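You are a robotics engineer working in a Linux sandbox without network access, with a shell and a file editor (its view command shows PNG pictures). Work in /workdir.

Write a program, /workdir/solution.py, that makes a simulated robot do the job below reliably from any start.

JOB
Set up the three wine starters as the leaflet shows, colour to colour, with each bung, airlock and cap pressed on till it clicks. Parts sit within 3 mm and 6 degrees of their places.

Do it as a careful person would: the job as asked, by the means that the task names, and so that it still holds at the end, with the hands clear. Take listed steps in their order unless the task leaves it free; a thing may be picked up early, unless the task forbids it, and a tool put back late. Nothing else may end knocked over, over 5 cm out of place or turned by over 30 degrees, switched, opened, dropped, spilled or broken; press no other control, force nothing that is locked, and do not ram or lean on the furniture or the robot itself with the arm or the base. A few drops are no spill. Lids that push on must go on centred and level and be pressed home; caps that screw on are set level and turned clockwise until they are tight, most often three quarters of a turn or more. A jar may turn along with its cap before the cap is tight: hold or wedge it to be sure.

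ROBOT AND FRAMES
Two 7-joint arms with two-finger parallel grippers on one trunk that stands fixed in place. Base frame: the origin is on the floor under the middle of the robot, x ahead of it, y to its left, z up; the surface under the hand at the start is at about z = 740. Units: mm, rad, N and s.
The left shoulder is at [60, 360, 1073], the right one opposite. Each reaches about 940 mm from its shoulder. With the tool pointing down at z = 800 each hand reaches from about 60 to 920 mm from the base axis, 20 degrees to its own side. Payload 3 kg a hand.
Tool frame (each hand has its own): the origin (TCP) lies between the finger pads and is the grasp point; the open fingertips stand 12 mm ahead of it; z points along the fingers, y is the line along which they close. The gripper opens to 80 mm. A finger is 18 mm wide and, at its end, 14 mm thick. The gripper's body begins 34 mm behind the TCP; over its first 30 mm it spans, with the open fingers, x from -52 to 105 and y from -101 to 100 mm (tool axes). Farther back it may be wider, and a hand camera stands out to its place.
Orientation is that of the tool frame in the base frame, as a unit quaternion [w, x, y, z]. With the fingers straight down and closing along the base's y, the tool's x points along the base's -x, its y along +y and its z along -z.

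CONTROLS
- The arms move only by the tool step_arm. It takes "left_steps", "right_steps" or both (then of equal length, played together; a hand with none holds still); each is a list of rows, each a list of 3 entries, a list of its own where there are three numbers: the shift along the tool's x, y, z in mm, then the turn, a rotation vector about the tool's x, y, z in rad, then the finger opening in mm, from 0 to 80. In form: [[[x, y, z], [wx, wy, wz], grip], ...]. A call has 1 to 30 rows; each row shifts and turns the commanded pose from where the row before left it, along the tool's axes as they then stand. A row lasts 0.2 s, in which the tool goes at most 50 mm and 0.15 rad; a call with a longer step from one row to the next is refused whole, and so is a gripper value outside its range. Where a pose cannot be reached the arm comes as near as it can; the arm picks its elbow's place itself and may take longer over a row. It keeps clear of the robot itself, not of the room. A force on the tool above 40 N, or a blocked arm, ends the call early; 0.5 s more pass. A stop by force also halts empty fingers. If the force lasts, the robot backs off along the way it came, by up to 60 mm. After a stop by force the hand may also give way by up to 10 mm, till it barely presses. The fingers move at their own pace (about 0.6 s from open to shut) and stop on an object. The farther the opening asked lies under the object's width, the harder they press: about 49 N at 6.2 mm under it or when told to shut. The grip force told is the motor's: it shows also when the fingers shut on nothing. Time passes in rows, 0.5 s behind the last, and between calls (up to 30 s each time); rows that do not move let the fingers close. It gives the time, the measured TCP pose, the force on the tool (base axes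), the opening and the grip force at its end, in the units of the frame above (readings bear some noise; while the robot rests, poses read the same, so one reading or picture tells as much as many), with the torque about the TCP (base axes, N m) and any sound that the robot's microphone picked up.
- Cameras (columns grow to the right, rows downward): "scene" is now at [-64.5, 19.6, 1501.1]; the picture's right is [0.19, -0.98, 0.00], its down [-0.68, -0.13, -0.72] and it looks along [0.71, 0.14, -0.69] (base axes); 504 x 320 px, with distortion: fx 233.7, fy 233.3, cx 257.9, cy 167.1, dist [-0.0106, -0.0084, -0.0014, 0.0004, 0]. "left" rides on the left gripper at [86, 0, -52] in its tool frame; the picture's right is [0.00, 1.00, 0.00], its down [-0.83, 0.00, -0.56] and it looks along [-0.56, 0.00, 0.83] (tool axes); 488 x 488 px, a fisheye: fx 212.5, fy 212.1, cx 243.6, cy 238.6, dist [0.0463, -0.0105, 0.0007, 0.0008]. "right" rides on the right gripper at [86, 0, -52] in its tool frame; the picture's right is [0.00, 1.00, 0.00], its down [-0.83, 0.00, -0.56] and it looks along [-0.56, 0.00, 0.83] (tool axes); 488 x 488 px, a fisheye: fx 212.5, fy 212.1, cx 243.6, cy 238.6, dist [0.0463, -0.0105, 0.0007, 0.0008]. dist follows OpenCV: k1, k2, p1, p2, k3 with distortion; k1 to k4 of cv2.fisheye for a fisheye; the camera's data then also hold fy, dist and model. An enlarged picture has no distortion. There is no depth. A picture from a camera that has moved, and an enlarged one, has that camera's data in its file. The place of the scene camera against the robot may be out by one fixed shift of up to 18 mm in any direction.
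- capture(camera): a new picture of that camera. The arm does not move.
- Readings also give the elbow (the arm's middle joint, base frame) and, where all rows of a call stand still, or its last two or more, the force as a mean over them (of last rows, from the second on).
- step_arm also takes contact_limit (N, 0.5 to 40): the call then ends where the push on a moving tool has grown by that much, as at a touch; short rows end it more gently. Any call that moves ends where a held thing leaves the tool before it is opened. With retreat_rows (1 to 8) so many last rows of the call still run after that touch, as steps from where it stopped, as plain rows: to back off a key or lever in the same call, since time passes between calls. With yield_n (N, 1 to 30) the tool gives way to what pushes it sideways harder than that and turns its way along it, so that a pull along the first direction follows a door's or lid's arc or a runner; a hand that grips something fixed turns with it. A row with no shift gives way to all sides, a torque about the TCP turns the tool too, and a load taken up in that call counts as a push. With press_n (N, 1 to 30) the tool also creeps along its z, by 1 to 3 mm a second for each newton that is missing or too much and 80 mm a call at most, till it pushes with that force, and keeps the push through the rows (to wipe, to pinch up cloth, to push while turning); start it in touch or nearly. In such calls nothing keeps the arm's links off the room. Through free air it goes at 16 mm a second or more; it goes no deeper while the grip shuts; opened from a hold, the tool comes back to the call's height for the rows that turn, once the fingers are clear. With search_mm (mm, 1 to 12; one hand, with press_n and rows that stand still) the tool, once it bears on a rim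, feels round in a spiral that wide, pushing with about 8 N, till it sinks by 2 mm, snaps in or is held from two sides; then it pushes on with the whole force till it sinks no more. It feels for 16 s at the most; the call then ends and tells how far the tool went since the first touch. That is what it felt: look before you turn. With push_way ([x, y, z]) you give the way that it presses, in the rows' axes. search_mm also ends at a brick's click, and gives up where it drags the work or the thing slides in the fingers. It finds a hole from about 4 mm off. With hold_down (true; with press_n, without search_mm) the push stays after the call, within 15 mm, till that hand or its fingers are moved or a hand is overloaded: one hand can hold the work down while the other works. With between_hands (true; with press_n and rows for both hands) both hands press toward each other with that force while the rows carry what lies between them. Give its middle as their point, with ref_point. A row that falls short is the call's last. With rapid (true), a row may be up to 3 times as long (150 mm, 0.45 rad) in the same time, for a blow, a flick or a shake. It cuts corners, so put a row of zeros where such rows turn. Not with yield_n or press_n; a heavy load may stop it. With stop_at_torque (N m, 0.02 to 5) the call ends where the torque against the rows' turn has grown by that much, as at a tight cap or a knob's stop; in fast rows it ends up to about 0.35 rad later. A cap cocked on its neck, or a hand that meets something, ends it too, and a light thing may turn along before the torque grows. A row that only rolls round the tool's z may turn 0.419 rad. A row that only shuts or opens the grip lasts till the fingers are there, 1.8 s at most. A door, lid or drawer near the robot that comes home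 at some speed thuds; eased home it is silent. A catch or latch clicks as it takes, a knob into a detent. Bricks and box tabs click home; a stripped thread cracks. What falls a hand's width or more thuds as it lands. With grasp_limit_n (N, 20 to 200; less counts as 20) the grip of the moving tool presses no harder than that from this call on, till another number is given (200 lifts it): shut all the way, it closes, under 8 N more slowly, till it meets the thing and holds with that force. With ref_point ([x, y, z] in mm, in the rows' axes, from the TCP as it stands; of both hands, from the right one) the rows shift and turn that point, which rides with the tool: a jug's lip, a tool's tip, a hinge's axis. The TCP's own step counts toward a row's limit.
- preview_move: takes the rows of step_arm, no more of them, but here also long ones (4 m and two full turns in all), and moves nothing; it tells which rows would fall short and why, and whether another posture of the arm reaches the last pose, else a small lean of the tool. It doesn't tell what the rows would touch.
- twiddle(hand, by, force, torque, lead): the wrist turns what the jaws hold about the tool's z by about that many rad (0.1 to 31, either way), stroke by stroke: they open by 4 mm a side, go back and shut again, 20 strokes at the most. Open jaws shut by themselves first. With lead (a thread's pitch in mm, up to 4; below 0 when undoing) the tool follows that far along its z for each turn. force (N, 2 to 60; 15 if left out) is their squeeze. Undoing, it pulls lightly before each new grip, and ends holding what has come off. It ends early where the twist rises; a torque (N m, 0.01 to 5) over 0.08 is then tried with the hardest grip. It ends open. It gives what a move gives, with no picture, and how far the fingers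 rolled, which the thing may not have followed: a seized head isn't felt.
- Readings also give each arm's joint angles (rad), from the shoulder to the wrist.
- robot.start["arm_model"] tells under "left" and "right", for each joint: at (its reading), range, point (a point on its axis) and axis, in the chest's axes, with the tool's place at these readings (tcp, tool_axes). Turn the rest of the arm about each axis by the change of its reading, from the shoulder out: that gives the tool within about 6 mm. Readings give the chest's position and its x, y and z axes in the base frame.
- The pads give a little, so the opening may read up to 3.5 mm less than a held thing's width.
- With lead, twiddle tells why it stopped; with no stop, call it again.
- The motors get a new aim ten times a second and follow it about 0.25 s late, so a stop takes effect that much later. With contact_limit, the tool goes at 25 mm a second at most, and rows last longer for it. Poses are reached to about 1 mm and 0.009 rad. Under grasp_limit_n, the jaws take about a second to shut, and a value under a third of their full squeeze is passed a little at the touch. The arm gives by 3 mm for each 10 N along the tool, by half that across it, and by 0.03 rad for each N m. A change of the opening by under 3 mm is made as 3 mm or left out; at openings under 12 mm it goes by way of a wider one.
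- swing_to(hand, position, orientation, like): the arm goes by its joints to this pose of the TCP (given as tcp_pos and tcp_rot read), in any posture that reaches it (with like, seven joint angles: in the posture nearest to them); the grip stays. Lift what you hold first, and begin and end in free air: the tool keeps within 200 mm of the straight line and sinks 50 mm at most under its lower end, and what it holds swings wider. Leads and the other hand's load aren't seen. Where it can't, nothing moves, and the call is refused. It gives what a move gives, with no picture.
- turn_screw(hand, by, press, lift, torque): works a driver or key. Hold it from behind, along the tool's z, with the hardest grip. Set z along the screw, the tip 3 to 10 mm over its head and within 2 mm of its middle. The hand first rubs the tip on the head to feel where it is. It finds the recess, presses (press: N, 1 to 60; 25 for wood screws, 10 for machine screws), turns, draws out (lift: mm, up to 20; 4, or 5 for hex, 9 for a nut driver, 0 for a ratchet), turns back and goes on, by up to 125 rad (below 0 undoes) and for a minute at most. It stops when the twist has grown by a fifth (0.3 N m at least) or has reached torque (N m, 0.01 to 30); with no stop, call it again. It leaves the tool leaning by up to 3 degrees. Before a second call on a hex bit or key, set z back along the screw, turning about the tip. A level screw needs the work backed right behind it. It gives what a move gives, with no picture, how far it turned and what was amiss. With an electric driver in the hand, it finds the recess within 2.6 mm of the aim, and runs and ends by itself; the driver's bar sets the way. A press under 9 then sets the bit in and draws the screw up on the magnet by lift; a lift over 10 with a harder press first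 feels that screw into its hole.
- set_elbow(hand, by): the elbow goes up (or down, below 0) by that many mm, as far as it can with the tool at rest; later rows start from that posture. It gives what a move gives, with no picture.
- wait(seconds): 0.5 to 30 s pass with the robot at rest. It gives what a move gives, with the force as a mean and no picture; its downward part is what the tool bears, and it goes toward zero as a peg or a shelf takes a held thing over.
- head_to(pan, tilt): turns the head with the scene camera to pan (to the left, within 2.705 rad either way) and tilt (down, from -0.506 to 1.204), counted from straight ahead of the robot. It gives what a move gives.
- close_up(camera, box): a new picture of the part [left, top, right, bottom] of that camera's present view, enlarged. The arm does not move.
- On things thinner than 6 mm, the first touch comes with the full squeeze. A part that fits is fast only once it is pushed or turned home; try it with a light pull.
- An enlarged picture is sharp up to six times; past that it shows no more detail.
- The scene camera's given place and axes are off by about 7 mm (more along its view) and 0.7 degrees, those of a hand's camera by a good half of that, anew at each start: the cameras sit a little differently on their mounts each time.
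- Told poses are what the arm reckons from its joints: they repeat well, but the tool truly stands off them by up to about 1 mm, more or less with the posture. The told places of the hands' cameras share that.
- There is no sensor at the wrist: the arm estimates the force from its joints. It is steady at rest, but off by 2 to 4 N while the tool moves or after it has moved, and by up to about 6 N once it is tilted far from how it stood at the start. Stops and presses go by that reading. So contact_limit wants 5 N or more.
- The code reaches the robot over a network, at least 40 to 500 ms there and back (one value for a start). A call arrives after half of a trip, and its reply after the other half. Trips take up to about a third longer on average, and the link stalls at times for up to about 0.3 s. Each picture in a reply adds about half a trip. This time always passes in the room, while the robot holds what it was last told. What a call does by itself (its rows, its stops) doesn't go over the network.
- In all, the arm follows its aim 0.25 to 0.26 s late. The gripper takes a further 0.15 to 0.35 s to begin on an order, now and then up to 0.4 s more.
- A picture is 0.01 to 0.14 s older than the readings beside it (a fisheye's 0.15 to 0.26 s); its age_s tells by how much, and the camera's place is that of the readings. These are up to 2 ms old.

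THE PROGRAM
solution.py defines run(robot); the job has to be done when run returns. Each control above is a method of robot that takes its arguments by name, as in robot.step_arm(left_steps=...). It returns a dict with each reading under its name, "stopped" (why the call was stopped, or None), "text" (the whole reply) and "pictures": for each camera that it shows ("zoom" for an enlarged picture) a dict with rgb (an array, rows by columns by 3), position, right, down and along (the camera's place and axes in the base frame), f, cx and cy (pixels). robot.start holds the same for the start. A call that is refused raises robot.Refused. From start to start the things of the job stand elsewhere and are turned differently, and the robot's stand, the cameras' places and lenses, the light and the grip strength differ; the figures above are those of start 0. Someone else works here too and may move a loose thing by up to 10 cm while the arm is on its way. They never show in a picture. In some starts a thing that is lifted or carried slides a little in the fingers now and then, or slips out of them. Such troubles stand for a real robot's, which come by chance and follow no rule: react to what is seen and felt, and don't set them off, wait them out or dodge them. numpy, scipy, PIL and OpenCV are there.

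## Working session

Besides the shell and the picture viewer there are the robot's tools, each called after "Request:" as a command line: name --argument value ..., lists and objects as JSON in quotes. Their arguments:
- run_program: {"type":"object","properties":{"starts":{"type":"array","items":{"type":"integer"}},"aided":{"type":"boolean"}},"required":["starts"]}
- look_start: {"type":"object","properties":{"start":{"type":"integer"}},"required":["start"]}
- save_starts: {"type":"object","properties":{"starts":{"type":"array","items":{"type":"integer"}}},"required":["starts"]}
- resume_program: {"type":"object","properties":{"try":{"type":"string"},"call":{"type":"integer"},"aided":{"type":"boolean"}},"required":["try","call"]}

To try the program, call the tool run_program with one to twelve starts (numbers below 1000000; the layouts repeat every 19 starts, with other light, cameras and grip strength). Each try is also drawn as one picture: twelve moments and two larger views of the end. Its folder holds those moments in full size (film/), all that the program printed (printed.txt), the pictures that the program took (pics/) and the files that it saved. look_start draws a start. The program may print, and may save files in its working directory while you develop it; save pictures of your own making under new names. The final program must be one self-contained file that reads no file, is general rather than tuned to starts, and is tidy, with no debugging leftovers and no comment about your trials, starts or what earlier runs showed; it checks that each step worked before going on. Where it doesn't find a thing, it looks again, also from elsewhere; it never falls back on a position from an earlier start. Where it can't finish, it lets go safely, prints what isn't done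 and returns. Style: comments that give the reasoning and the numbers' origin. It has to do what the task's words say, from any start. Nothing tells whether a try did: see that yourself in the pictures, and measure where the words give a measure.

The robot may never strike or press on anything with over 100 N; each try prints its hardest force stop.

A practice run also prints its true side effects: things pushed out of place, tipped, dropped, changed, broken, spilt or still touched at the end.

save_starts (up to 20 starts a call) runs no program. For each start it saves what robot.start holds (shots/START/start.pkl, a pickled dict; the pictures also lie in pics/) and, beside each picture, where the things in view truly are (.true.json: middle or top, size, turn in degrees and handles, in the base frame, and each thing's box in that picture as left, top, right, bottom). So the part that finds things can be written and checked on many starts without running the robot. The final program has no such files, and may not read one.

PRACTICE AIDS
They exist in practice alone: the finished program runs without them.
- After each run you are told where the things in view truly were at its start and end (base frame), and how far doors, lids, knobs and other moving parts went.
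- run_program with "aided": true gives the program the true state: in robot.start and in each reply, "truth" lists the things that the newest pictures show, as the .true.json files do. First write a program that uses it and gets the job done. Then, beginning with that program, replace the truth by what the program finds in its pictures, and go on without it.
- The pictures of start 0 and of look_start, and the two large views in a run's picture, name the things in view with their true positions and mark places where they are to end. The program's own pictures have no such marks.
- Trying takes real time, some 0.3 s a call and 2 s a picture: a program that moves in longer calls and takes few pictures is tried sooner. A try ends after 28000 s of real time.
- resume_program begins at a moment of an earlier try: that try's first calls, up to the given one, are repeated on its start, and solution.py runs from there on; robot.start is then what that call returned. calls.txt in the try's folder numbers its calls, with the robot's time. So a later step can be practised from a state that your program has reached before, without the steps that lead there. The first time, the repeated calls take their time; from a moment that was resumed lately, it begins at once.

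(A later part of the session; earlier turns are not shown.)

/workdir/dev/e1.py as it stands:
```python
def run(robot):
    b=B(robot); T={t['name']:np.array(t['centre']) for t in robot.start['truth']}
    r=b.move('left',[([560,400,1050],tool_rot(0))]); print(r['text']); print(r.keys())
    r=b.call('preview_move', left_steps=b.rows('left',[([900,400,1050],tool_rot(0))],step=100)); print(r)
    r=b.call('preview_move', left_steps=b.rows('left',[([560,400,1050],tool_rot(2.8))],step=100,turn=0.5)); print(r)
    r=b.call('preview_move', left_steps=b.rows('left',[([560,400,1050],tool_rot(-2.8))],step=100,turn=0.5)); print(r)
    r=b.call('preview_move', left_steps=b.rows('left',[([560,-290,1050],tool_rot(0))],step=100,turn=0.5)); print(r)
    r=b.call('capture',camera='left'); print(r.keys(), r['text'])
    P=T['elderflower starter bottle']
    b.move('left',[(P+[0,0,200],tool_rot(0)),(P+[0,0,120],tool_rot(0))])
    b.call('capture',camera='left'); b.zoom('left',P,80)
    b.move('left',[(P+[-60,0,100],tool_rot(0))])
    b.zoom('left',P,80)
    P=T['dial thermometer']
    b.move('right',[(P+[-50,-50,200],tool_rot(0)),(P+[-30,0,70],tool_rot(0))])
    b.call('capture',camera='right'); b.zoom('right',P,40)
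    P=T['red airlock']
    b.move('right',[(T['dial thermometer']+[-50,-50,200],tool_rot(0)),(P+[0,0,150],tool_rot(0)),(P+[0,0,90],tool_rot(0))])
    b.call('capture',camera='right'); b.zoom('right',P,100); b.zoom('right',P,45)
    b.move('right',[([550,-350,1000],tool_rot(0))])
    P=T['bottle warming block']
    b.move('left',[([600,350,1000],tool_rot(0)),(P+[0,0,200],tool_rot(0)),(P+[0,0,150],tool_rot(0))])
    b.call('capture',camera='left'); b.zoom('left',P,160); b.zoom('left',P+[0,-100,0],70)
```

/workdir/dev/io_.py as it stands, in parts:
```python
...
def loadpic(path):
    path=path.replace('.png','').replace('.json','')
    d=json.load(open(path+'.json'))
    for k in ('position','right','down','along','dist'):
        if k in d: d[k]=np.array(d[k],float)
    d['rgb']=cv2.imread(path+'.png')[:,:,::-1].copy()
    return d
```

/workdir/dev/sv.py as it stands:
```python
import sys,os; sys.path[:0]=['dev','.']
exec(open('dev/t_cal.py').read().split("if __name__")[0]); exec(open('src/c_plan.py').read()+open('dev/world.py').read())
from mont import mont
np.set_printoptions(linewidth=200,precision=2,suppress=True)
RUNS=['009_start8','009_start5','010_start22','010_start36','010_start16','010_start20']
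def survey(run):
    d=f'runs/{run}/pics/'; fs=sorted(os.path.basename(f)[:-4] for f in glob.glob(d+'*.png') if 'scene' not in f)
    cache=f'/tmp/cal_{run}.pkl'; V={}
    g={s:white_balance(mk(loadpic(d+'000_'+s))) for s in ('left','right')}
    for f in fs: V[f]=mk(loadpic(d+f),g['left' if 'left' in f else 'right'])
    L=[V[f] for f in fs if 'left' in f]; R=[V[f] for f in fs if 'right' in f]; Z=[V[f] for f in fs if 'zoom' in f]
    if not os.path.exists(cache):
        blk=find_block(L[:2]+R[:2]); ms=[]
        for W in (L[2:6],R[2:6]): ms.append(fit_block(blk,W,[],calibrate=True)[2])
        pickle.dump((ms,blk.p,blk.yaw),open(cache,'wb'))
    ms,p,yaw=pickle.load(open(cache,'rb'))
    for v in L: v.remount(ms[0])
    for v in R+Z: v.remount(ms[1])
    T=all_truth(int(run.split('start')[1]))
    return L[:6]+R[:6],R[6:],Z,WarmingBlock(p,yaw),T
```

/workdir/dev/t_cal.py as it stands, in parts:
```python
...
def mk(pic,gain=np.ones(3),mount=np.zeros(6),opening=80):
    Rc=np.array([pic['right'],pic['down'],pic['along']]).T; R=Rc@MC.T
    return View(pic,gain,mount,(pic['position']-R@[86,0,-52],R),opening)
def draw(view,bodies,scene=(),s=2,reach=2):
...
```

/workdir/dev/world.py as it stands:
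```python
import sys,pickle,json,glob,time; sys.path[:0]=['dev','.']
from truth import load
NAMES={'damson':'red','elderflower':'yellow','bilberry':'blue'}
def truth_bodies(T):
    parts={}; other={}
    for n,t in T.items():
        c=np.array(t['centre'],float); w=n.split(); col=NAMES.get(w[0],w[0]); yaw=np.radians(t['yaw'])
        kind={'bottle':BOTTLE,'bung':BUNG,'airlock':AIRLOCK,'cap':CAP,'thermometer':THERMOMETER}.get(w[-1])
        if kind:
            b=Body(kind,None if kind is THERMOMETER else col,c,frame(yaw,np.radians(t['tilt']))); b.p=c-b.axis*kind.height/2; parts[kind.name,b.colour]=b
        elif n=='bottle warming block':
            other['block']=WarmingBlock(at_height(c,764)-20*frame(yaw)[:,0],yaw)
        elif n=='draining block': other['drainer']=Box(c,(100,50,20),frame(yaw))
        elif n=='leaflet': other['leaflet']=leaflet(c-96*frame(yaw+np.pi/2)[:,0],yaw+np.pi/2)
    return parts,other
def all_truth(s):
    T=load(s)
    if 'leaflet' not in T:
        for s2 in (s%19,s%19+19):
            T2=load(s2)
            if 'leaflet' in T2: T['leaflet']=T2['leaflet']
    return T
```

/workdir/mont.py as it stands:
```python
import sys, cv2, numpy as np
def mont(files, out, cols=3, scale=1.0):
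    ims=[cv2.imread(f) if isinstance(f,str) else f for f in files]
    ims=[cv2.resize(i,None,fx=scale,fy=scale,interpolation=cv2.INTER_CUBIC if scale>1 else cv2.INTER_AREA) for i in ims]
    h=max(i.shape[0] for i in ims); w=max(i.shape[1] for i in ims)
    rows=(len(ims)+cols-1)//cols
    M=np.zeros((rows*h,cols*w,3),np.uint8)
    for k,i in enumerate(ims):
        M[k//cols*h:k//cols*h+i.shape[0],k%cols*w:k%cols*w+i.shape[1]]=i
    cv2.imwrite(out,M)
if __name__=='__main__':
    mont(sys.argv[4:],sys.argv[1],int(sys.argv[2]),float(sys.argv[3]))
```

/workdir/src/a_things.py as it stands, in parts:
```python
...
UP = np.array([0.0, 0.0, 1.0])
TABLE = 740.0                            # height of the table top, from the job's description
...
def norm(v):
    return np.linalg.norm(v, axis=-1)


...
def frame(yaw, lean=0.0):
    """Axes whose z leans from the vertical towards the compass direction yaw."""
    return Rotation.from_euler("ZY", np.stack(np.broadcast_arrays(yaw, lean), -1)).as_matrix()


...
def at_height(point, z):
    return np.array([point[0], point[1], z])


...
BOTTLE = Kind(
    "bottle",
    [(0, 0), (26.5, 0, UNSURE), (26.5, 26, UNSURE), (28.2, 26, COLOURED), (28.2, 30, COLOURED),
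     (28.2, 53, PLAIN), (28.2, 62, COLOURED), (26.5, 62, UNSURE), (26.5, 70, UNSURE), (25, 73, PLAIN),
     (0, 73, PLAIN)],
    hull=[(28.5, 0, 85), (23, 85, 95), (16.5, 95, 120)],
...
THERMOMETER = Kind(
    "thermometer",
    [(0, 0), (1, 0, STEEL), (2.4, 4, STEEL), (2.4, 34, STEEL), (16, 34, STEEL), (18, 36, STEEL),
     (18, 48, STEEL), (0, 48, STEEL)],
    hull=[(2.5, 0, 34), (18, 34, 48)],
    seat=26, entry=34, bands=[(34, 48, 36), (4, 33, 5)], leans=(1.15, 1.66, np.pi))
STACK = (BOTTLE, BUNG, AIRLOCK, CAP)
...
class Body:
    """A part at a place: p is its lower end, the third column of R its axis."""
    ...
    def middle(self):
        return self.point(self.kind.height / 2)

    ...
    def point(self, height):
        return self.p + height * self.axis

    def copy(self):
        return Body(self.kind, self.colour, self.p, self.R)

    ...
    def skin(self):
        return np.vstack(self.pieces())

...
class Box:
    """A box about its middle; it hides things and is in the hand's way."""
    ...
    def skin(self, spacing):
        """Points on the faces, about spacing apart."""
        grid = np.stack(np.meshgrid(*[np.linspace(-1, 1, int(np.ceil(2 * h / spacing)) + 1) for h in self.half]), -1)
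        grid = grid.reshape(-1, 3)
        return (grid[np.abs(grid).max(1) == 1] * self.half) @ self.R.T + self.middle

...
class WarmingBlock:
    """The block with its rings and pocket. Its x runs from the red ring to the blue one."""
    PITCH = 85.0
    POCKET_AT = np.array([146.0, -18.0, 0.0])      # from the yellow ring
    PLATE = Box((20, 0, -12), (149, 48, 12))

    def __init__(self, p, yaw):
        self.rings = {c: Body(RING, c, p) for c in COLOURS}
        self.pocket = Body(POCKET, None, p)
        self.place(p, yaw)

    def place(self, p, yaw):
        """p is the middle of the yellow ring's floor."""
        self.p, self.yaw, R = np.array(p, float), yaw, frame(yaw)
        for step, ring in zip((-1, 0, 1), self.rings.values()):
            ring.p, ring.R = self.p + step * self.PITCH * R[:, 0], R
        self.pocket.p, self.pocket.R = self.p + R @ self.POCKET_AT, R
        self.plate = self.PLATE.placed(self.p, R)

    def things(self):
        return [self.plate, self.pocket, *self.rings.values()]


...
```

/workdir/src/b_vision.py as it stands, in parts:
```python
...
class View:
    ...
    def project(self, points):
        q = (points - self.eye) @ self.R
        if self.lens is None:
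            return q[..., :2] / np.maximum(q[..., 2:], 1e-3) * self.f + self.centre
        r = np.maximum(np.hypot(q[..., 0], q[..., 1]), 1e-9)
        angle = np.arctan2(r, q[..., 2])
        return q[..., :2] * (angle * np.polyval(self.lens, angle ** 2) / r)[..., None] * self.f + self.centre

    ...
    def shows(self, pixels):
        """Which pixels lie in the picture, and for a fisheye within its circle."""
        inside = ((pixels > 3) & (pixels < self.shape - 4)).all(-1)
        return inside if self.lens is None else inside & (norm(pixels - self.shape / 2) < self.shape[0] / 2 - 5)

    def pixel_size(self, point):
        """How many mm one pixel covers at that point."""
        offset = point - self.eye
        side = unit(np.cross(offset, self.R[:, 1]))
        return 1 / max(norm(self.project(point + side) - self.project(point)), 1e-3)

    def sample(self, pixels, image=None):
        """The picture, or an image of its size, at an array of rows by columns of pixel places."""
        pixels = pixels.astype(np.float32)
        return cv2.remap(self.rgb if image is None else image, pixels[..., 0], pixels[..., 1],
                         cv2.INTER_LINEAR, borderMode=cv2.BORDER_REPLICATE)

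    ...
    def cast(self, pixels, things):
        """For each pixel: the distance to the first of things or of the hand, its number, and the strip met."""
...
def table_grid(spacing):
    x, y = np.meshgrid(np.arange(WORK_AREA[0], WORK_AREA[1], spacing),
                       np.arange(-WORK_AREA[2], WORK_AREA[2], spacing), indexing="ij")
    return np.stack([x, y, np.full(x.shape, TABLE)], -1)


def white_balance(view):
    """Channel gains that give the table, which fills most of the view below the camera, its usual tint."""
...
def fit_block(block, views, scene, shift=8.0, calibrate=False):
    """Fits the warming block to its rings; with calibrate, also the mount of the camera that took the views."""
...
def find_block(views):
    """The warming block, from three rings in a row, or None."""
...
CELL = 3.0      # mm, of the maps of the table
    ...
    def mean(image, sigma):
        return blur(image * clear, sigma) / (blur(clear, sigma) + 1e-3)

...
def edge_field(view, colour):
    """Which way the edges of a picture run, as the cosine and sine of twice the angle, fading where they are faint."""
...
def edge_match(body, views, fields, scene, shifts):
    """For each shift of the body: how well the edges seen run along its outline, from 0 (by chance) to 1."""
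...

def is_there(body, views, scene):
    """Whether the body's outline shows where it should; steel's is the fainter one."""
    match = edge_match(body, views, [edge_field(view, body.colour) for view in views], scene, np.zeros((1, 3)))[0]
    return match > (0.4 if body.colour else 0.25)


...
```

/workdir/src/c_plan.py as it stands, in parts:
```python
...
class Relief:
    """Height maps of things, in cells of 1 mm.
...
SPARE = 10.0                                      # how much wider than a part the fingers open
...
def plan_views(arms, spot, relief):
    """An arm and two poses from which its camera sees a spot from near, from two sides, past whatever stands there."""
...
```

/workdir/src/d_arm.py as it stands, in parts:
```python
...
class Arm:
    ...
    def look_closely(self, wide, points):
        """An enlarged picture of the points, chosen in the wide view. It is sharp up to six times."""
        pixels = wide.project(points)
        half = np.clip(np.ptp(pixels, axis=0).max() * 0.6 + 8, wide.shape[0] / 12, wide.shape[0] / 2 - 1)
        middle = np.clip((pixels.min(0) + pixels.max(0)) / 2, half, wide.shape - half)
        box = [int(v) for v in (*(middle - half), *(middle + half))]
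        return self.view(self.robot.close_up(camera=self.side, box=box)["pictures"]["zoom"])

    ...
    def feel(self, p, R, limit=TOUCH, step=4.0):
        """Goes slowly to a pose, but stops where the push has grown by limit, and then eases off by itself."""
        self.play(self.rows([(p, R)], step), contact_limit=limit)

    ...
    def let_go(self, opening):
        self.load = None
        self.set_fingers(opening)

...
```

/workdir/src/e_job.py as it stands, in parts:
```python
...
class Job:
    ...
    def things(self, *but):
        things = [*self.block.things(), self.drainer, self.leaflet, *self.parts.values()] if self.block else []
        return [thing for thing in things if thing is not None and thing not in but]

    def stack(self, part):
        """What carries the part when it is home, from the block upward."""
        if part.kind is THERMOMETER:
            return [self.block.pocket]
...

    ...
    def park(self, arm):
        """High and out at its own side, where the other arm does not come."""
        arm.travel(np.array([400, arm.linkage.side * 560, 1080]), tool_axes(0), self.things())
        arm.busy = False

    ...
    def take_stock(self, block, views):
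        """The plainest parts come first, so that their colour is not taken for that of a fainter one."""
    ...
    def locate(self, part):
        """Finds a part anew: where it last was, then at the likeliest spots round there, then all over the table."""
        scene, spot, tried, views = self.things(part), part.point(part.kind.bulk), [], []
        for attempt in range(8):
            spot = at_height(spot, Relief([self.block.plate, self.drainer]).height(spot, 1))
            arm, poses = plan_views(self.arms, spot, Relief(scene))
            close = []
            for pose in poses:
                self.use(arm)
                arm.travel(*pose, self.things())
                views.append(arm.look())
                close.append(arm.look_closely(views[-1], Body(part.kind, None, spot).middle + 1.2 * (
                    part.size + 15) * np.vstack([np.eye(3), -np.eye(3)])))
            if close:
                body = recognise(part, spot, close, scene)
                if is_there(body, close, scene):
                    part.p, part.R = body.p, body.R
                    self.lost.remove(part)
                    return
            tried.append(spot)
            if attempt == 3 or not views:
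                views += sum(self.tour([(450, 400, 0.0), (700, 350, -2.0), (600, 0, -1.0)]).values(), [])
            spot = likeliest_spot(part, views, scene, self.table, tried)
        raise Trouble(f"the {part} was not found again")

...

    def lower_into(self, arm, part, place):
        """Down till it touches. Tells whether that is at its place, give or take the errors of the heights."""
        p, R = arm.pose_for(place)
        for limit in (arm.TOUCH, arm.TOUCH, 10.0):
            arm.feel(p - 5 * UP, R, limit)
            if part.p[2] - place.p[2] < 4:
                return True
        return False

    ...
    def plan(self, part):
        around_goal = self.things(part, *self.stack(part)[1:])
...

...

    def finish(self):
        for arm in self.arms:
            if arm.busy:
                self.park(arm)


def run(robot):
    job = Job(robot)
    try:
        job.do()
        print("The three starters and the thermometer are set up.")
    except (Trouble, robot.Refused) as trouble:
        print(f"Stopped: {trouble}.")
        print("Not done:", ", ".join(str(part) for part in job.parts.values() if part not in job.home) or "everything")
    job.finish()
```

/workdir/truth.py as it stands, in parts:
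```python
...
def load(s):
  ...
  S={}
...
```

View /tmp/m.png

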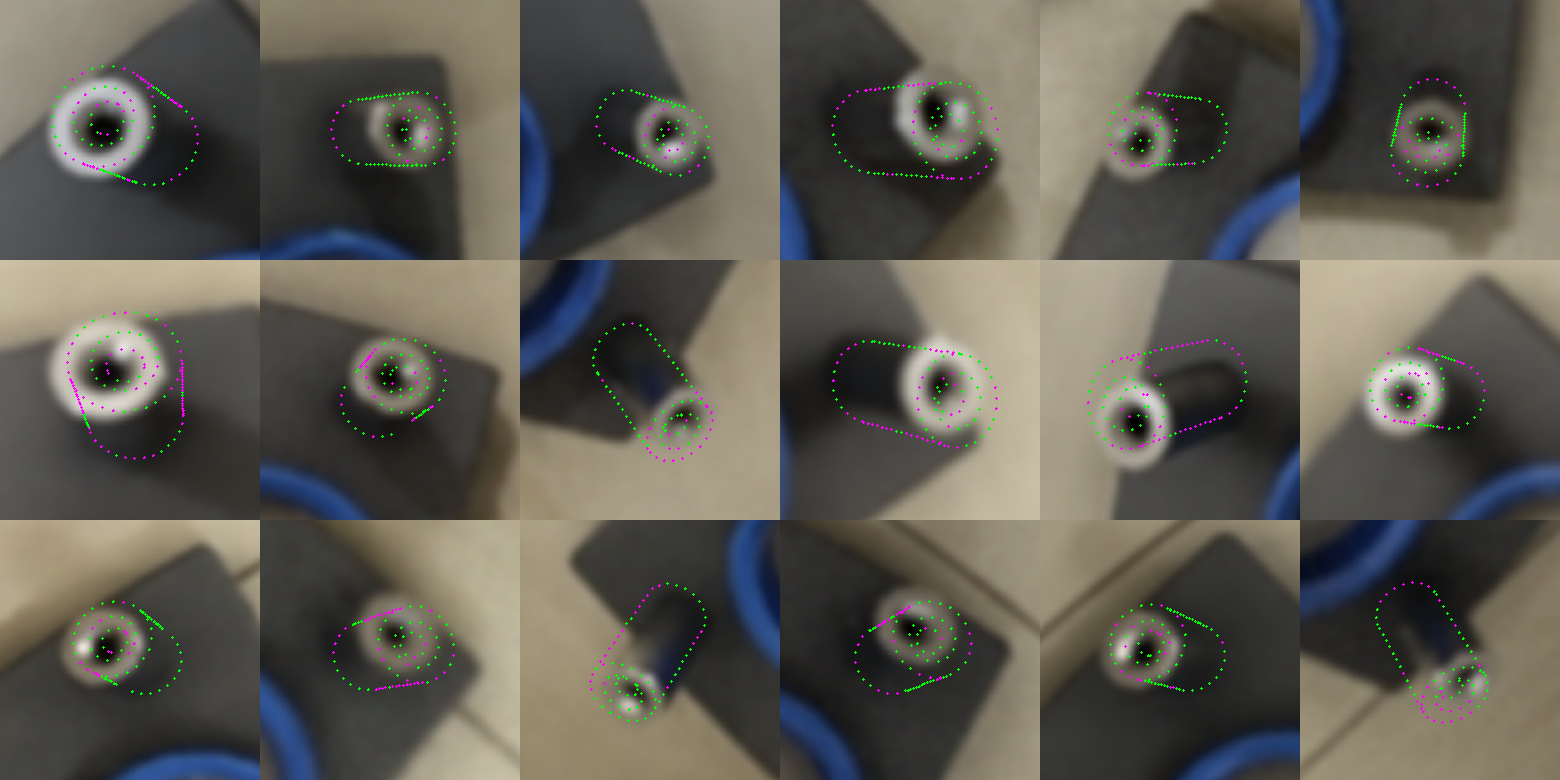

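```bash
cd /workdir && cat > dev/t_p2.py <<'E'
exec(open('dev/sv.py').read())
from scipy.optimize import least_squares
obs=[]
for run in RUNS:
    V,X,Z,blk,T=survey(run)
    for k,v in enumerate(V):
        top=blk.pocket.point(36)
        if not v.shows(v.project(top)) or v.pixel_size(top)>1.5 or (v.eye-top)[2]/norm(v.eye-top)<0.8: continue
        if v.cast(v.project(top)[None],[])[1][0]>=0: continue
        g=np.stack(np.meshgrid(np.arange(-14,14.1,.25),np.arange(-14,14.1,.25)),-1); P=top+np.concatenate([g,0*g[...,:1]],-1)@frame(blk.yaw).T
        im=np.log(v.sample(v.project(P)).mean(-1)+20)
        r=norm(g[20:-20,20:-20]); K=np.float32((r>4.5)&(r<7.5))/((r>4.5)&(r<7.5)).sum()-np.float32(r<2.5)/(r<2.5).sum()
        sc=cv2.matchTemplate(np.float32(im),np.float32(K),cv2.TM_CCORR); j,i=np.unravel_index(sc.argmax(),sc.shape)
        d=np.array([i-20,j-20])*.25; ray=(top-v.eye)@frame(blk.yaw); sl=ray[:2]/ray[2]
        obs.append((*d,*sl,sc.max())); print(run,k,d,sl.round(2),round(sc.max(),2),round(v.pixel_size(top),2))
o=np.array(obs); o=o[o[:,4]>0.4]
f=lambda x:np.r_[o[:,0]-(x[0]-x[2]*o[:,2]),o[:,1]-(x[1]-x[2]*o[:,3])]
r=least_squares(f,[0,0,0],loss='soft_l1',f_scale=.5); print(r.x,np.std(r.fun))
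E
python3 dev/t_p2.py | tail -32; python3 - <<'E'
import sys; sys.path[:0]=['/workdir']
from truth import load
import os; os.chdir('/workdir')
T=load(0); print(T['bottle warming block']); print(T.get('dial thermometer') or list(T))
E
```

```text
009_start8 0 [2. 2.] [ 0.53 -0.12] 0.86 1.37
009_start8 3 [-2.25  2.  ] [-0.67 -0.18] 0.93 1.49
009_start8 4 [-2.   1.5] [-0.32 -0.13] 1.67 0.85
009_start8 5 [-1.75  3.75] [-0.33  0.34] 1.04 1.29
009_start8 11 [-0.25  5.  ] [-0.    0.49] 0.85 1.21
009_start5 0 [0.25 5.  ] [0.02 0.36] 0.8 1.25
009_start5 3 [-1.25  3.25] [-0.39 -0.18] 1.09 1.21
009_start5 4 [-1.  5.] [-0.44  0.37] 1.3 0.93
009_start5 11 [-1.25  4.75] [-0.41  0.39] 0.92 1.35
010_start22 0 [-0.25  2.  ] [-0.07 -0.32] 1.0 1.36
010_start22 3 [-1.5  3. ] [-0.65 -0.27] 0.69 1.43
010_start22 4 [-1.5   3.25] [-0.33  0.01] 1.46 0.79
010_start22 5 [-1.5  5. ] [-0.52  0.41] 0.54 1.4
010_start22 11 [-1.5   3.75] [-0.27  0.15] 1.24 1.11
010_start36 4 [-3.    3.25] [-0.56 -0.33] 1.49 1.0
010_start36 5 [-2.    4.75] [-0.26  0.21] 1.46 1.18
010_start36 10 [-1.75  4.75] [-0.49  0.43] 1.07 0.97
010_start36 11 [-1.75  2.5 ] [-0.32 -0.16] 1.04 1.16
010_start16 3 [-1.75  5.  ] [-0.32  0.22] 0.75 1.13
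010_start16 9 [-1.5   2.25] [-0.29 -0.12] 1.3 1.12
010_start20 3 [-0.5  5. ] [-0.3  0.2] 1.08 1.12
010_start20 9 [-1.5  2. ] [-0.32 -0.15] 1.13 1.15
[-0.11  3.3  -3.77] 0.5854734648014002
{'name': 'bottle warming block', 'centre': [619.0, 134.0, 770.0], 'size': [298.0, 96.0, 60.0], 'yaw': -93.0, 'tilt': 0, 'foot_top_z': [740.0, 800.0], 'box': [370, 147, 475, 214]}
{'name': 'dial thermometer', 'centre': [803.0, -147.0, 764.0], 'size': [36.0, 36.0, 48.0], 'yaw': -101.0, 'tilt': 180, 'foot_top_z': [740.0, 788.0], 'box': [299, 242, 315, 262]}
```

```bash
cd /workdir && sed -i 's/POCKET_AT = np.array(\[146.0, -18.0, 0.0\])/POCKET_AT = np.array([146.0, -15.0, 0.0])/' src/a_things.py && sed -i 's/K=np.float32((r>4.5)&(r<7.5))\/((r>4.5)&(r<7.5)).sum()-np.float32(r<2.5)\/(r<2.5).sum()/K=np.float32((r>6)\&(r<8))\/((r>6)\&(r<8)).sum()-np.float32((r>8.8)\&(r<10.5))\/((r>8.8)\&(r<10.5)).sum()/; s/14,14.1/16,16.1/g' dev/t_p2.py && python3 dev/t_p2.py | tail -1; cat > dev/t_p3.py <<'E'
exec(open('dev/sv.py').read())
d='runs/006_start0/pics/'
g=white_balance(mk(loadpic(d+'000_left')))
blk=find_block([mk(loadpic(d+'000_left'),g),mk(loadpic(d+'000_right'),white_balance(mk(loadpic(d+'000_right'))))])
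V=[mk(loadpic(d+'%03d_zoom'%i),g) for i in (14,17,21,24,28,29)]
sh,n,m=fit_block(blk,V,[],calibrate=True); print(sh)
ims=[]
for v in V:
    u=v.project(blk.pocket.middle)
    if v.shows(u):
        s=int(round(8*v.pixel_size(blk.pocket.middle))); print(v.pixel_size(blk.pocket.middle)); s=max(s,1)
        im=draw(v,[blk.pocket],[blk.plate]+list(blk.rings.values()),s=s)
        c=((u+.5)*s).astype(int); im=cv2.copyMakeBorder(im,200,200,200,200,cv2.BORDER_CONSTANT)
        ims.append(im[c[1]:c[1]+400,c[0]:c[0]+400])
cv2.imwrite('/tmp/m.png',np.hstack(ims))
E
python3 dev/t_p3.py
```

```text
[-0.42 -0.05 -4.03] 0.7220500527752739
0.9468085106382979
0.6617817345457819
0.5595316630494321
0.9538039989519546
0.9194446330009648
0.23688459005939183
```

View /tmp/m.png

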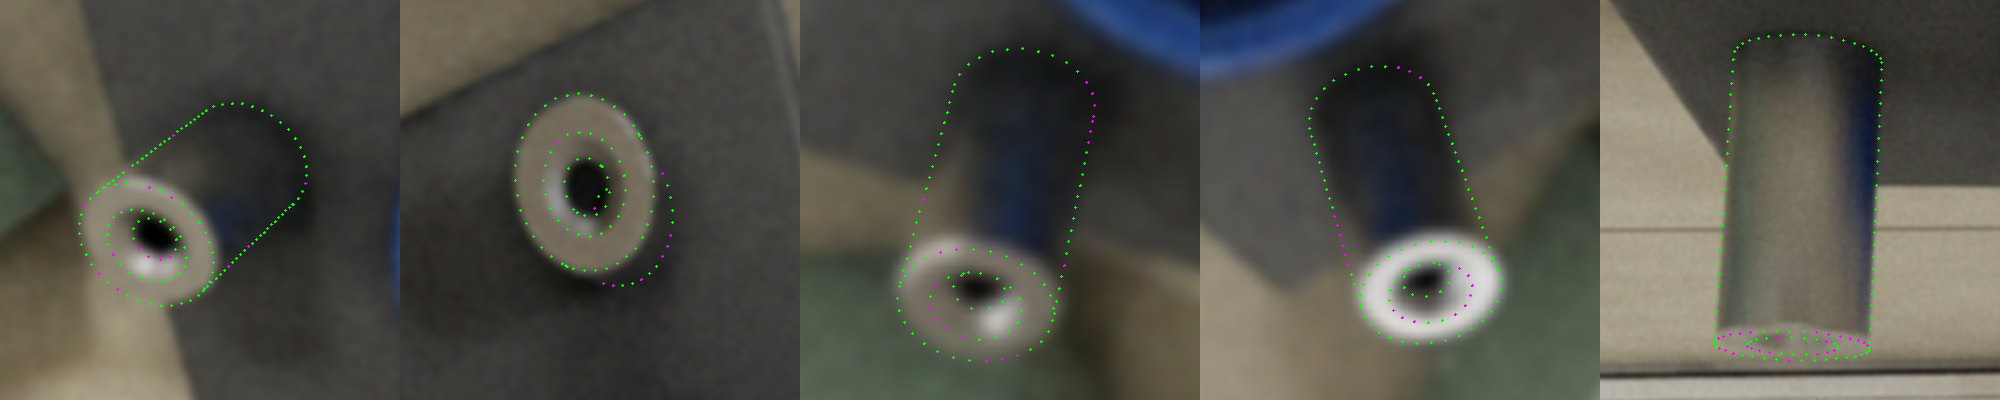

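```bash
cd /workdir && python3 - <<'E'
import re
s=open('src/e_job.py').read()
s=s.replace("arm.linkage.side * 560, 1080","arm.linkage.side * 500, 1080")
s=s.replace("""                close.append(arm.look_closely(views[-1], Body(part.kind, None, spot).middle + 1.2 * (
                    part.size + 15) * np.vstack([np.eye(3), -np.eye(3)])))
""","""                room = Box(spot + part.kind.height / 2 * UP, [part.size + 15] * 2 + [part.kind.height / 2])
                close.append(arm.look_closely(views[-1], room.skin(100)))
""")
s=s.replace('''    def finish(self):
        for arm in self.arms:
            if arm.busy:
                self.park(arm)
''','''    def finish(self):
        """Takes the hands clear; what one of them still holds is first set down where it is."""
        for arm in self.arms:
            if arm.load:
                arm.feel(arm.p - (arm.load[0].skin()[:, 2].min() - TABLE) * UP, arm.R)
                arm.let_go(arm.width + SPARE)
            if arm.busy:
                self.park(arm)
''')
s=s.replace('''    job.finish()
''','''    try:
        job.finish()
    except (Trouble, robot.Refused) as trouble:
        print(f"The hands could not be parked: {trouble}.")
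''')
open('src/e_job.py','w').write(s)
E
cat > dev/shim.py <<'E'


# ---- dev shim
import pickle as _pk, time as _tm, traceback as _tb
_NAMES={'red':'damson','yellow':'elderflower','blue':'bilberry'}
class _Proxy:
    def __init__(s,robot):
        s.__dict__.update(_r=robot,truth={},n=0,t=0.0,last=None,pics=0,f=open('log.txt','w'))
        s._take(robot.start)
    def _take(s,r):
        for t in r.get('truth') or []: s.truth[t['name']]=dict(t,n=s.n)
        s.__dict__.update(t=r.get('time',s.t),last=r)
    def __getattr__(s,k):
        a=getattr(s._r,k)
        if k in('start','Refused'): return a
        def call(**kw):
            r=a(**kw); s.__dict__['n']+=1; s._take(r)
            if r.get('stopped') or r.get('heard'):
                side='left' if 'left_steps' in kw else 'right'
                _log(f"   [{k} lim={kw.get('contact_limit')}] stop={str(r.get('stopped'))[:70]} heard={r.get('heard')} F={r.get(side+'_wrist_force')} z={r.get(side+'_tcp_pos',[0,0,0])[2]} w={r.get(side+'_grip_width')}")
            return r
        return call
_P=None
def _log(*a):
    print(f'{_P.n:4d} {_P.t:6.1f}',*a,file=_P.f,flush=True)
def _true(part):
    for n,t in _P.truth.items():
        w=n.split()
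        if w[-1]==part.kind.name and (part.colour is None or w[0] in (part.colour,_NAMES[part.colour])): return t
def _err(part):
    t=_true(part)
    est=f'{part.middle.round(1)} lean {np.degrees(part.lean):.1f}'
    if not t: return est
    return f"{est} err {(part.middle-t['centre']).round(1)} tilt {t['tilt']} age {_P.n-t['n']}"
def _state(job):
    return dict(n=_P.n,parts={(k.name,c):(b.p.copy(),b.R.copy()) for (k,c),b in job.parts.items()},home=[(b.kind.name,b.colour) for b in job.home],
        lost=[(b.kind.name,b.colour) for b in job.lost],block=job.block and (job.block.p.copy(),job.block.yaw),
        boxes=[b and (b.middle,b.half,b.R) for b in (job.drainer,job.leaflet)],table=None if job.table is None else np.packbits(job.table),
        arms=[dict(gain=a.gain,mount=a.mount,busy=a.busy,opening=a.opening,width=a.width) for a in job.arms])
_S=[]
def _wrap(cls,name,after=None,before=None):
    f=getattr(cls,name)
    def g(self,*a,**k):
        if before: before(self,*a)
        t=_tm.process_time()
        try: r=f(self,*a,**k)
        except Trouble as e:
            _log(name,'TROUBLE',e); raise
        if after: after(self,r,_tm.process_time()-t,*a)
        return r
    setattr(cls,name,g)
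def _snap(job,what):
    _S.append(dict(_state(job),what=what)); _pk.dump(_S,open('states.pkl','wb'))
def _a_survey(job,r,dt):
    _log('survey cpu',round(dt),'block',job.block.p.round(1),round(np.degrees(job.block.yaw),1),[a.mount.round(3).tolist() for a in job.arms])
    for b in job.parts.values(): _log('  ',b,_err(b))
    _snap(job,'survey')
_wrap(Job,'survey',_a_survey)
_wrap(Job,'install',lambda j,r,dt,p:_log('installed',p,'cpu',round(dt)),lambda j,p:(_snap(j,'install '+str(p)),_log('=====',p)))
_wrap(Job,'plan',lambda j,m,dt,p:_log('plan',round(m.cost,2),*([m.arm.side,'slant',round(np.degrees(np.arccos(-m.grip.turn[2,2]))),'h',round(m.grip.height,1),'w',m.grip.width,'spins',np.degrees([m.take_spin,m.put_spin]).round(),'to',m.place.p.round(),round(m.place.lean,2)] if m.arm else []),'cpu',round(dt,1)))
_wrap(Job,'locate',lambda j,r,dt,p:(_log('located',p,_err(p),'cpu',round(dt)),_snap(j,'located')))
_wrap(Job,'take',lambda j,r,dt,p,m:(_log('taken',_err(p),'w',m.arm.width),_snap(j,'taken')))
_wrap(Job,'aim',lambda j,r,dt,p,m,h:(_log('aimed',_err(p),'goal',m.place.p.round(1)),_snap(j,'aimed')))
_wrap(Job,'lower_into',lambda j,r,dt,a,p,pl:_log('lowered',r,_err(p),'over',round(p.p[2]-pl.p[2],1)))
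_wrap(Job,'press',lambda j,r,dt,a,*x:_log('pressed',r,_err(a.load[0]) if a.load else None))
_wrap(Job,'put',lambda j,r,dt,p,*a:(_log('put',_err(p)),_snap(j,'put')))
_fit,_is,_fb=fit,is_there,fit_block
def fit(bodies,views,*a,**k):
    old=bodies[0].copy(); r=_fit(bodies,views,*a,**k)
    if _P.verbose: _log('    fit',bodies[0],np.round(r,2),'moved',(bodies[0].middle-old.middle).round(1),round(np.degrees(norm(bodies[0].axis-old.axis)),1))
    return r
def fit_block(block,*a,**k):
    old=block.p.copy(); r=_fb(block,*a,**k); _log('    fit_block',round(r[0],2),r[1],'moved',(block.p-old).round(1)); return r
def is_there(body,views,scene):
    m=edge_match(body,views,[edge_field(v,body.colour) for v in views],scene,np.zeros((1,3)))[0]
    r=_is(body,views,scene); _log('    is_there',body,round(m,2),r); return r
def _restore(job,st):
    kinds={k.name:k for k in (*STACK,THERMOMETER)}
    job.parts={(kinds[k],c):Body(kinds[k],c,*v) for (k,c),v in st['parts'].items()}
    job.home=[job.parts[kinds[k],c] for k,c in st['home']]; job.lost=[job.parts[kinds[k],c] for k,c in st['lost']]
    job.block=WarmingBlock(*st['block']); job.drainer,job.leaflet=[Box(*b) for b in st['boxes']]
    sh=table_grid(CELL).shape[:2]; job.table=np.unpackbits(st['table'])[:sh[0]*sh[1]].reshape(sh)>0
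    for a,d in zip(job.arms,st['arms']): a.__dict__.update(d)
_run=run
def run(robot):
    global _P
    _P=_Proxy(robot); _P.__dict__['verbose']=False
    _wrap(Job,'survey',lambda *a:_P.__dict__.update(verbose=True))
    try: _run(_P)
    except Exception:
        _log(_tb.format_exc()); print(_tb.format_exc()[-700:])
E
cat > mk.sh <<'E'
#!/bin/sh
# mk.sh [dev]
cd /workdir; cat src/a_things.py src/b_vision.py src/c_plan.py src/d_arm.py src/e_job.py > /tmp/sol.py
if [ "$1" = dev ]; then cat dev/shim.py >> /tmp/sol.py; fi
python3 -m pyflakes /tmp/sol.py 2>/dev/null; python3 -c "import ast;ast.parse(open('/tmp/sol.py').read())" && cp /tmp/sol.py solution.py
E
chmod +x mk.sh; tail -c 50 src/a_things.py | od -c | tail -3; ./mk.sh dev; python3 -m pyflakes --version; python3 -c "import solution"; python3 - <<'E'
import pickle
s=pickle.load(open('/workdir/shots/0/start.pkl','rb')); print([k for k in s]); 
E
```

```text
0000040   e   r   _   b   o   x   e   s   (   0   .   1   )   ]   )  \n
0000060  \n  \n
0000062
['stopped', 'text', 'time', 'left_tcp_pos', 'left_tcp_rot', 'left_wrist_force', 'left_torque', 'left_grip_width', 'left_grip_force', 'left_joint angles', 'left_elbow', 'right_tcp_pos', 'right_tcp_rot', 'right_wrist_force', 'right_torque', 'right_grip_width', 'right_grip_force', 'right_joint angles', 'right_elbow', 'chest position', 'chest axes', 'head pan, tilt', 'pictures', 'arm_model']
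python3.13: No module named pyflakes
```

```bash
cd /workdir && cat > dev/t_j.py <<'E'
exec(open('dev/sv.py').read()); exec(open('src/d_arm.py').read()+open('src/e_job.py').read())
class Rb: pass
for run in RUNS[:2]:
    V,X,Z,blk,T=survey(run); r=Rb(); r.start=pickle.load(open(f"shots/{run.split('start')[1]}/start.pkl",'rb'))
    j=Job(r); t=time.time(); j.take_stock(blk,V); print('stock',time.time()-t)
    P,O=truth_bodies(T)
    print([(str(b),round(norm(b.middle-P[k.name,c].middle),1)) for (k,c),b in j.parts.items()])
    t=time.time(); m=j.plan(j.parts[BOTTLE,'red']); print(m.cost,m.arm.side,time.time()-t)
    th=j.parts[THERMOMETER,None]; t=time.time(); a,ps=plan_views(j.arms,at_height(th.p,TABLE),Relief(j.things(th))); print(a.side,[p.round() for p,R in ps],time.time()-t)
E
python3 dev/t_j.py
```

```text
stock 10.349344253540039
[('red bung', np.float64(1.1)), ('yellow bung', np.float64(1.2)), ('blue bung', np.float64(1.1)), ('red cap', np.float64(1.3)), ('yellow cap', np.float64(1.1)), ('blue cap', np.float64(1.5)), ('red bottle', np.float64(0.7)), ('yellow bottle', np.float64(1.4)), ('blue bottle', np.float64(0.5)), ('red airlock', np.float64(1.2)), ('yellow airlock', np.float64(1.6)), ('blue airlock', np.float64(1.8)), ('thermometer', np.float64(19.1))]
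0.32284630648400103 left 0.5588335990905762
left [array([ 671., -107.,  890.]), array([623., -71., 890.])] 0.16114211082458496
stock 8.78246259689331
[('red bung', np.float64(0.7)), ('yellow bung', np.float64(1.8)), ('blue bung', np.float64(0.9)), ('red cap', np.float64(1.1)), ('yellow cap', np.float64(1.0)), ('blue cap', np.float64(0.9)), ('red bottle', np.float64(1.2)), ('yellow bottle', np.float64(0.5)), ('blue bottle', np.float64(0.8)), ('red airlock', np.float64(1.1)), ('yellow airlock', np.float64(0.9)), ('blue airlock', np.float64(1.3)), ('thermometer', np.float64(6.4))]
0.3 left 0.7247989177703857
left [array([ 505., -201.,  890.]), array([ 505., -201.,  890.])] 0.16262173652648926
```

Request:
run_program --starts '[0,5,8,16]' --aided true

```text
start 0: the program ran to its end; ended at 255 s after 122 calls; force stops 0; side effects: none; picture: runs/011_start0/film.png
truly, at the start (base frame, mm): bottle warming block middle [619.0, 134.0, 770.0], turned -93.0 degrees; damson starter bottle middle [839.0, 176.0, 800.0], turned -88.0 degrees; elderflower starter bottle middle [625.0, 453.0, 800.0], turned -47.0 degrees; bilberry starter bottle middle [736.0, 85.0, 800.0], turned 55.0 degrees; dial thermometer middle [803.0, -147.0, 764.0], turned -101.0 degrees; red bung middle [598.0, -184.0, 779.0], turned -63.0 degrees; red airlock middle [625.0, -112.0, 799.0], turned -63.0 degrees; red airlock cap middle [717.0, 250.0, 748.0], turned -77.0 degrees; yellow bung middle [551.0, -91.0, 779.0], turned -63.0 degrees; yellow airlock middle [648.0, -159.0, 799.0], turned -63.0 degrees; yellow airlock cap middle [810.0, 487.0, 748.0], turned 164.0 degrees; blue bung middle [575.0, -138.0, 779.0], turned -63.0 degrees; blue airlock middle [601.0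, -66.0, 799.0], turned -63.0 degrees; blue airlock cap middle [786.0, 331.0, 748.0], turned -72.0 degrees; draining block middle [612.0, -148.0, 760.0], turned -63.0 degrees
truly, at the end (base frame, mm): bottle warming block middle [619.0, 134.0, 770.0], turned -93.0 degrees; damson starter bottle middle [839.0, 176.0, 800.0], turned -88.0 degrees; elderflower starter bottle middle [625.0, 453.0, 800.0], turned -47.0 degrees; bilberry starter bottle middle [736.0, 85.0, 800.0], turned 55.0 degrees; dial thermometer middle [803.0, -147.0, 764.0], turned -101.0 degrees; red bung middle [598.0, -184.0, 779.0], turned -63.0 degrees; red airlock middle [625.0, -112.0, 799.0], turned -63.0 degrees; red airlock cap middle [717.0, 250.0, 748.0], turned -77.0 degrees; yellow bung middle [551.0, -91.0, 779.0], turned -63.0 degrees; yellow airlock middle [648.0, -159.0, 799.0], turned -63.0 degrees; yellow airlock cap middle [810.0, 487.0, 748.0], turned 164.0 degrees; blue bung middle [575.0, -138.0, 779.0], turned -63.0 degrees; blue airlock middle [601.0, -66.0, 799.0], turned -63.0 degrees; blue airlock cap middle [786.0, 331.0, 748.0], turned -72.0 degrees
Trying again: the red bottle is not where it was.
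Stopped: the red bottle was not found again.
Not done: red bung, yellow bung, blue bung, red cap, yellow cap, blue cap, red bottle, yellow bottle, blue bottle, red airlock, yellow airlock, blue airlock, thermometer

start 5: the program ran to its end; ended at 267 s after 130 calls; force stops 0; side effects: none; picture: runs/011_start5/film.png
truly, at the start (base frame, mm): bottle warming block middle [484.0, 150.0, 770.0], turned 85.0 degrees; damson starter bottle middle [629.0, 117.0, 800.0], turned 97.0 degrees; elderflower starter bottle middle [727.0, 423.0, 800.0], turned 124.0 degrees; bilberry starter bottle middle [553.0, 368.0, 800.0], turned 11.0 degrees; dial thermometer middle [537.0, -252.0, 764.0], turned -89.0 degrees; red bung middle [439.0, -243.0, 779.0], turned -97.0 degrees; red airlock middle [501.0, -198.0, 799.0], turned -97.0 degrees; red airlock cap middle [650.0, 431.0, 748.0], turned 172.0 degrees; yellow bung middle [451.0, -140.0, 779.0], turned -97.0 degrees; yellow airlock middle [494.0, -250.0, 799.0], turned -97.0 degrees; yellow airlock cap middle [573.0, 470.0, 748.0], turned -36.0 degrees; blue bung middle [445.0, -191.0, 779.0], turned -97.0 degrees; blue airlock middle [507.0, -146.0, 799.0], turned -97.0 degrees; blue airlock cap middle [672.0, 288.0, 748.0], turned -105.0 degrees; draining block middle [470.0, -220.0, 760.0], turned -97.0 degrees; leaflet middle [874.0, 72.0, 873.0], turned -89.0 degrees
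truly, at the end (base frame, mm): bottle warming block middle [484.0, 150.0, 770.0], turned 85.0 degrees; damson starter bottle middle [629.0, 117.0, 800.0], turned 97.0 degrees; elderflower starter bottle middle [727.0, 423.0, 800.0], turned 124.0 degrees; bilberry starter bottle middle [553.0, 368.0, 800.0], turned 11.0 degrees; dial thermometer middle [537.0, -252.0, 764.0], turned -89.0 degrees; red bung middle [439.0, -243.0, 779.0], turned -97.0 degrees; red airlock middle [501.0, -198.0, 799.0], turned -97.0 degrees; red airlock cap middle [650.0, 431.0, 748.0], turned 172.0 degrees; yellow bung middle [451.0, -140.0, 779.0], turned -97.0 degrees; yellow airlock middle [494.0, -250.0, 799.0], turned -97.0 degrees; yellow airlock cap middle [573.0, 470.0, 748.0], turned -36.0 degrees; blue bung middle [445.0, -191.0, 779.0], turned -97.0 degrees; blue airlock middle [507.0, -146.0, 799.0], turned -97.0 degrees; blue airlock cap middle [672.0, 288.0, 748.0], turned -105.0 degrees; draining block middle [470.0, -220.0, 760.0], turned -97.0 degrees
Trying again: the red bottle is not where it was.
Stopped: the red bottle was not found again.
Not done: red bung, yellow bung, blue bung, red cap, yellow cap, blue cap, red bottle, yellow bottle, blue bottle, red airlock, yellow airlock, blue airlock, thermometer

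start 8: the program ran to its end; ended at 229 s after 123 calls; force stops 0; side effects: none; picture: runs/011_start8/film.png
truly, at the start (base frame, mm): bottle warming block middle [619.0, 228.0, 770.0], turned 157.0 degrees; damson starter bottle middle [531.0, 430.0, 800.0], turned -3.0 degrees; elderflower starter bottle middle [706.0, 582.0, 800.0], turned -73.0 degrees; bilberry starter bottle middle [463.0, 510.0, 800.0], turned 177.0 degrees; dial thermometer middle [685.0, -108.0, 751.0], turned 164.0 degrees; red bung middle [572.0, -60.0, 779.0], turned -87.0 degrees; red airlock middle [625.0, -5.0, 799.0], turned -87.0 degrees; red airlock cap middle [377.0, 233.0, 748.0], turned 122.0 degrees; yellow bung middle [567.0, 44.0, 779.0], turned -87.0 degrees; yellow airlock middle [628.0, -57.0, 799.0], turned -87.0 degrees; yellow airlock cap middle [782.0, 402.0, 748.0], turned -163.0 degrees; blue bung middle [569.0, -8.0, 779.0], turned -87.0 degrees; blue airlock middle [623.0, 47.0, 799.0], turned -87.0 degrees; blue airlock cap middle [659.0, 405.0, 748.0], turned -83.0 degrees; draining block middle [599.0, -33.0, 760.0], turned -87.0 degrees
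truly, at the end (base frame, mm): bottle warming block middle [619.0, 228.0, 770.0], turned 157.0 degrees; damson starter bottle middle [531.0, 430.0, 800.0], turned -3.0 degrees; elderflower starter bottle middle [706.0, 582.0, 800.0], turned -73.0 degrees; bilberry starter bottle middle [463.0, 510.0, 800.0], turned 177.0 degrees; dial thermometer middle [685.0, -108.0, 751.0], turned 164.0 degrees; red bung middle [572.0, -60.0, 779.0], turned -87.0 degrees; red airlock middle [625.0, -5.0, 799.0], turned -87.0 degrees; red airlock cap middle [377.0, 233.0, 748.0], turned 122.0 degrees; yellow bung middle [567.0, 44.0, 779.0], turned -87.0 degrees; yellow airlock middle [628.0, -57.0, 799.0], turned -87.0 degrees; yellow airlock cap middle [782.0, 402.0, 748.0], turned -163.0 degrees; blue bung middle [569.0, -8.0, 779.0], turned -87.0 degrees; blue airlock middle [623.0, 47.0, 799.0], turned -87.0 degrees; blue airlock cap middle [659.0, 405.0, 748.0], turned -83.0 degrees
Trying again: the red bottle is not where it was.
Stopped: the red bottle was not found again.
Not done: red bung, yellow bung, blue bung, red cap, yellow cap, blue cap, red bottle, yellow bottle, blue bottle, red airlock, yellow airlock, blue airlock, thermometer

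start 16: the program ran to its end; ended at 305 s after 132 calls; force stops 0; side effects: none; picture: runs/011_start16/film.png
truly, at the start (base frame, mm): bottle warming block middle [588.0, 17.0, 770.0], turned -3.0 degrees; damson starter bottle middle [825.0, 98.0, 800.0], turned 8.0 degrees; elderflower starter bottle middle [779.0, 269.0, 800.0], turned -104.0 degrees; bilberry starter bottle middle [627.0, 326.0, 800.0], turned -22.0 degrees; dial thermometer middle [636.0, -550.0, 758.0], turned 46.0 degrees; red bung middle [552.0, -327.0, 779.0], turned -61.0 degrees; red airlock middle [577.0, -254.0, 799.0], turned -61.0 degrees; red airlock cap middle [610.0, 238.0, 748.0], turned 167.0 degrees; yellow bung middle [503.0, -236.0, 779.0], turned -61.0 degrees; yellow airlock middle [602.0, -300.0, 799.0], turned -61.0 degrees; yellow airlock cap middle [729.0, -141.0, 748.0], turned -15.0 degrees; blue bung middle [527.0, -281.0, 779.0], turned -61.0 degrees; blue airlock middle [552.0, -209.0, 799.0], turned -61.0 degrees; blue airlock cap middle [659.0, -130.0, 748.0], turned 31.0 degrees; draining block middle [565.0, -291.0, 760.0], turned -61.0 degrees
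truly, at the end (base frame, mm): bottle warming block middle [588.0, 17.0, 770.0], turned -3.0 degrees; damson starter bottle middle [825.0, 98.0, 800.0], turned 8.0 degrees; elderflower starter bottle middle [779.0, 269.0, 800.0], turned -104.0 degrees; bilberry starter bottle middle [627.0, 326.0, 800.0], turned -22.0 degrees; dial thermometer middle [636.0, -550.0, 758.0], turned 46.0 degrees; red bung middle [552.0, -327.0, 779.0], turned -61.0 degrees; red airlock middle [577.0, -254.0, 799.0], turned -61.0 degrees; red airlock cap middle [610.0, 238.0, 748.0], turned 167.0 degrees; yellow bung middle [503.0, -236.0, 779.0], turned -61.0 degrees; yellow airlock middle [602.0, -300.0, 799.0], turned -61.0 degrees; yellow airlock cap middle [729.0, -141.0, 748.0], turned -15.0 degrees; blue bung middle [527.0, -281.0, 779.0], turned -61.0 degrees; blue airlock middle [552.0, -209.0, 799.0], turned -61.0 degrees; blue airlock cap middle [659.0, -130.0, 748.0], turned 31.0 degrees; draining block middle [565.0, -291.0, 760.0], turned -61.0 degrees
Trying again: the red bottle is not where it was.
Stopped: the red bottle was not found again.
Not done: red bung, yellow bung, blue bung, red cap, yellow cap, blue cap, red bottle, yellow bottle, blue bottle, red airlock, yellow airlock, blue airlock, thermometer
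```

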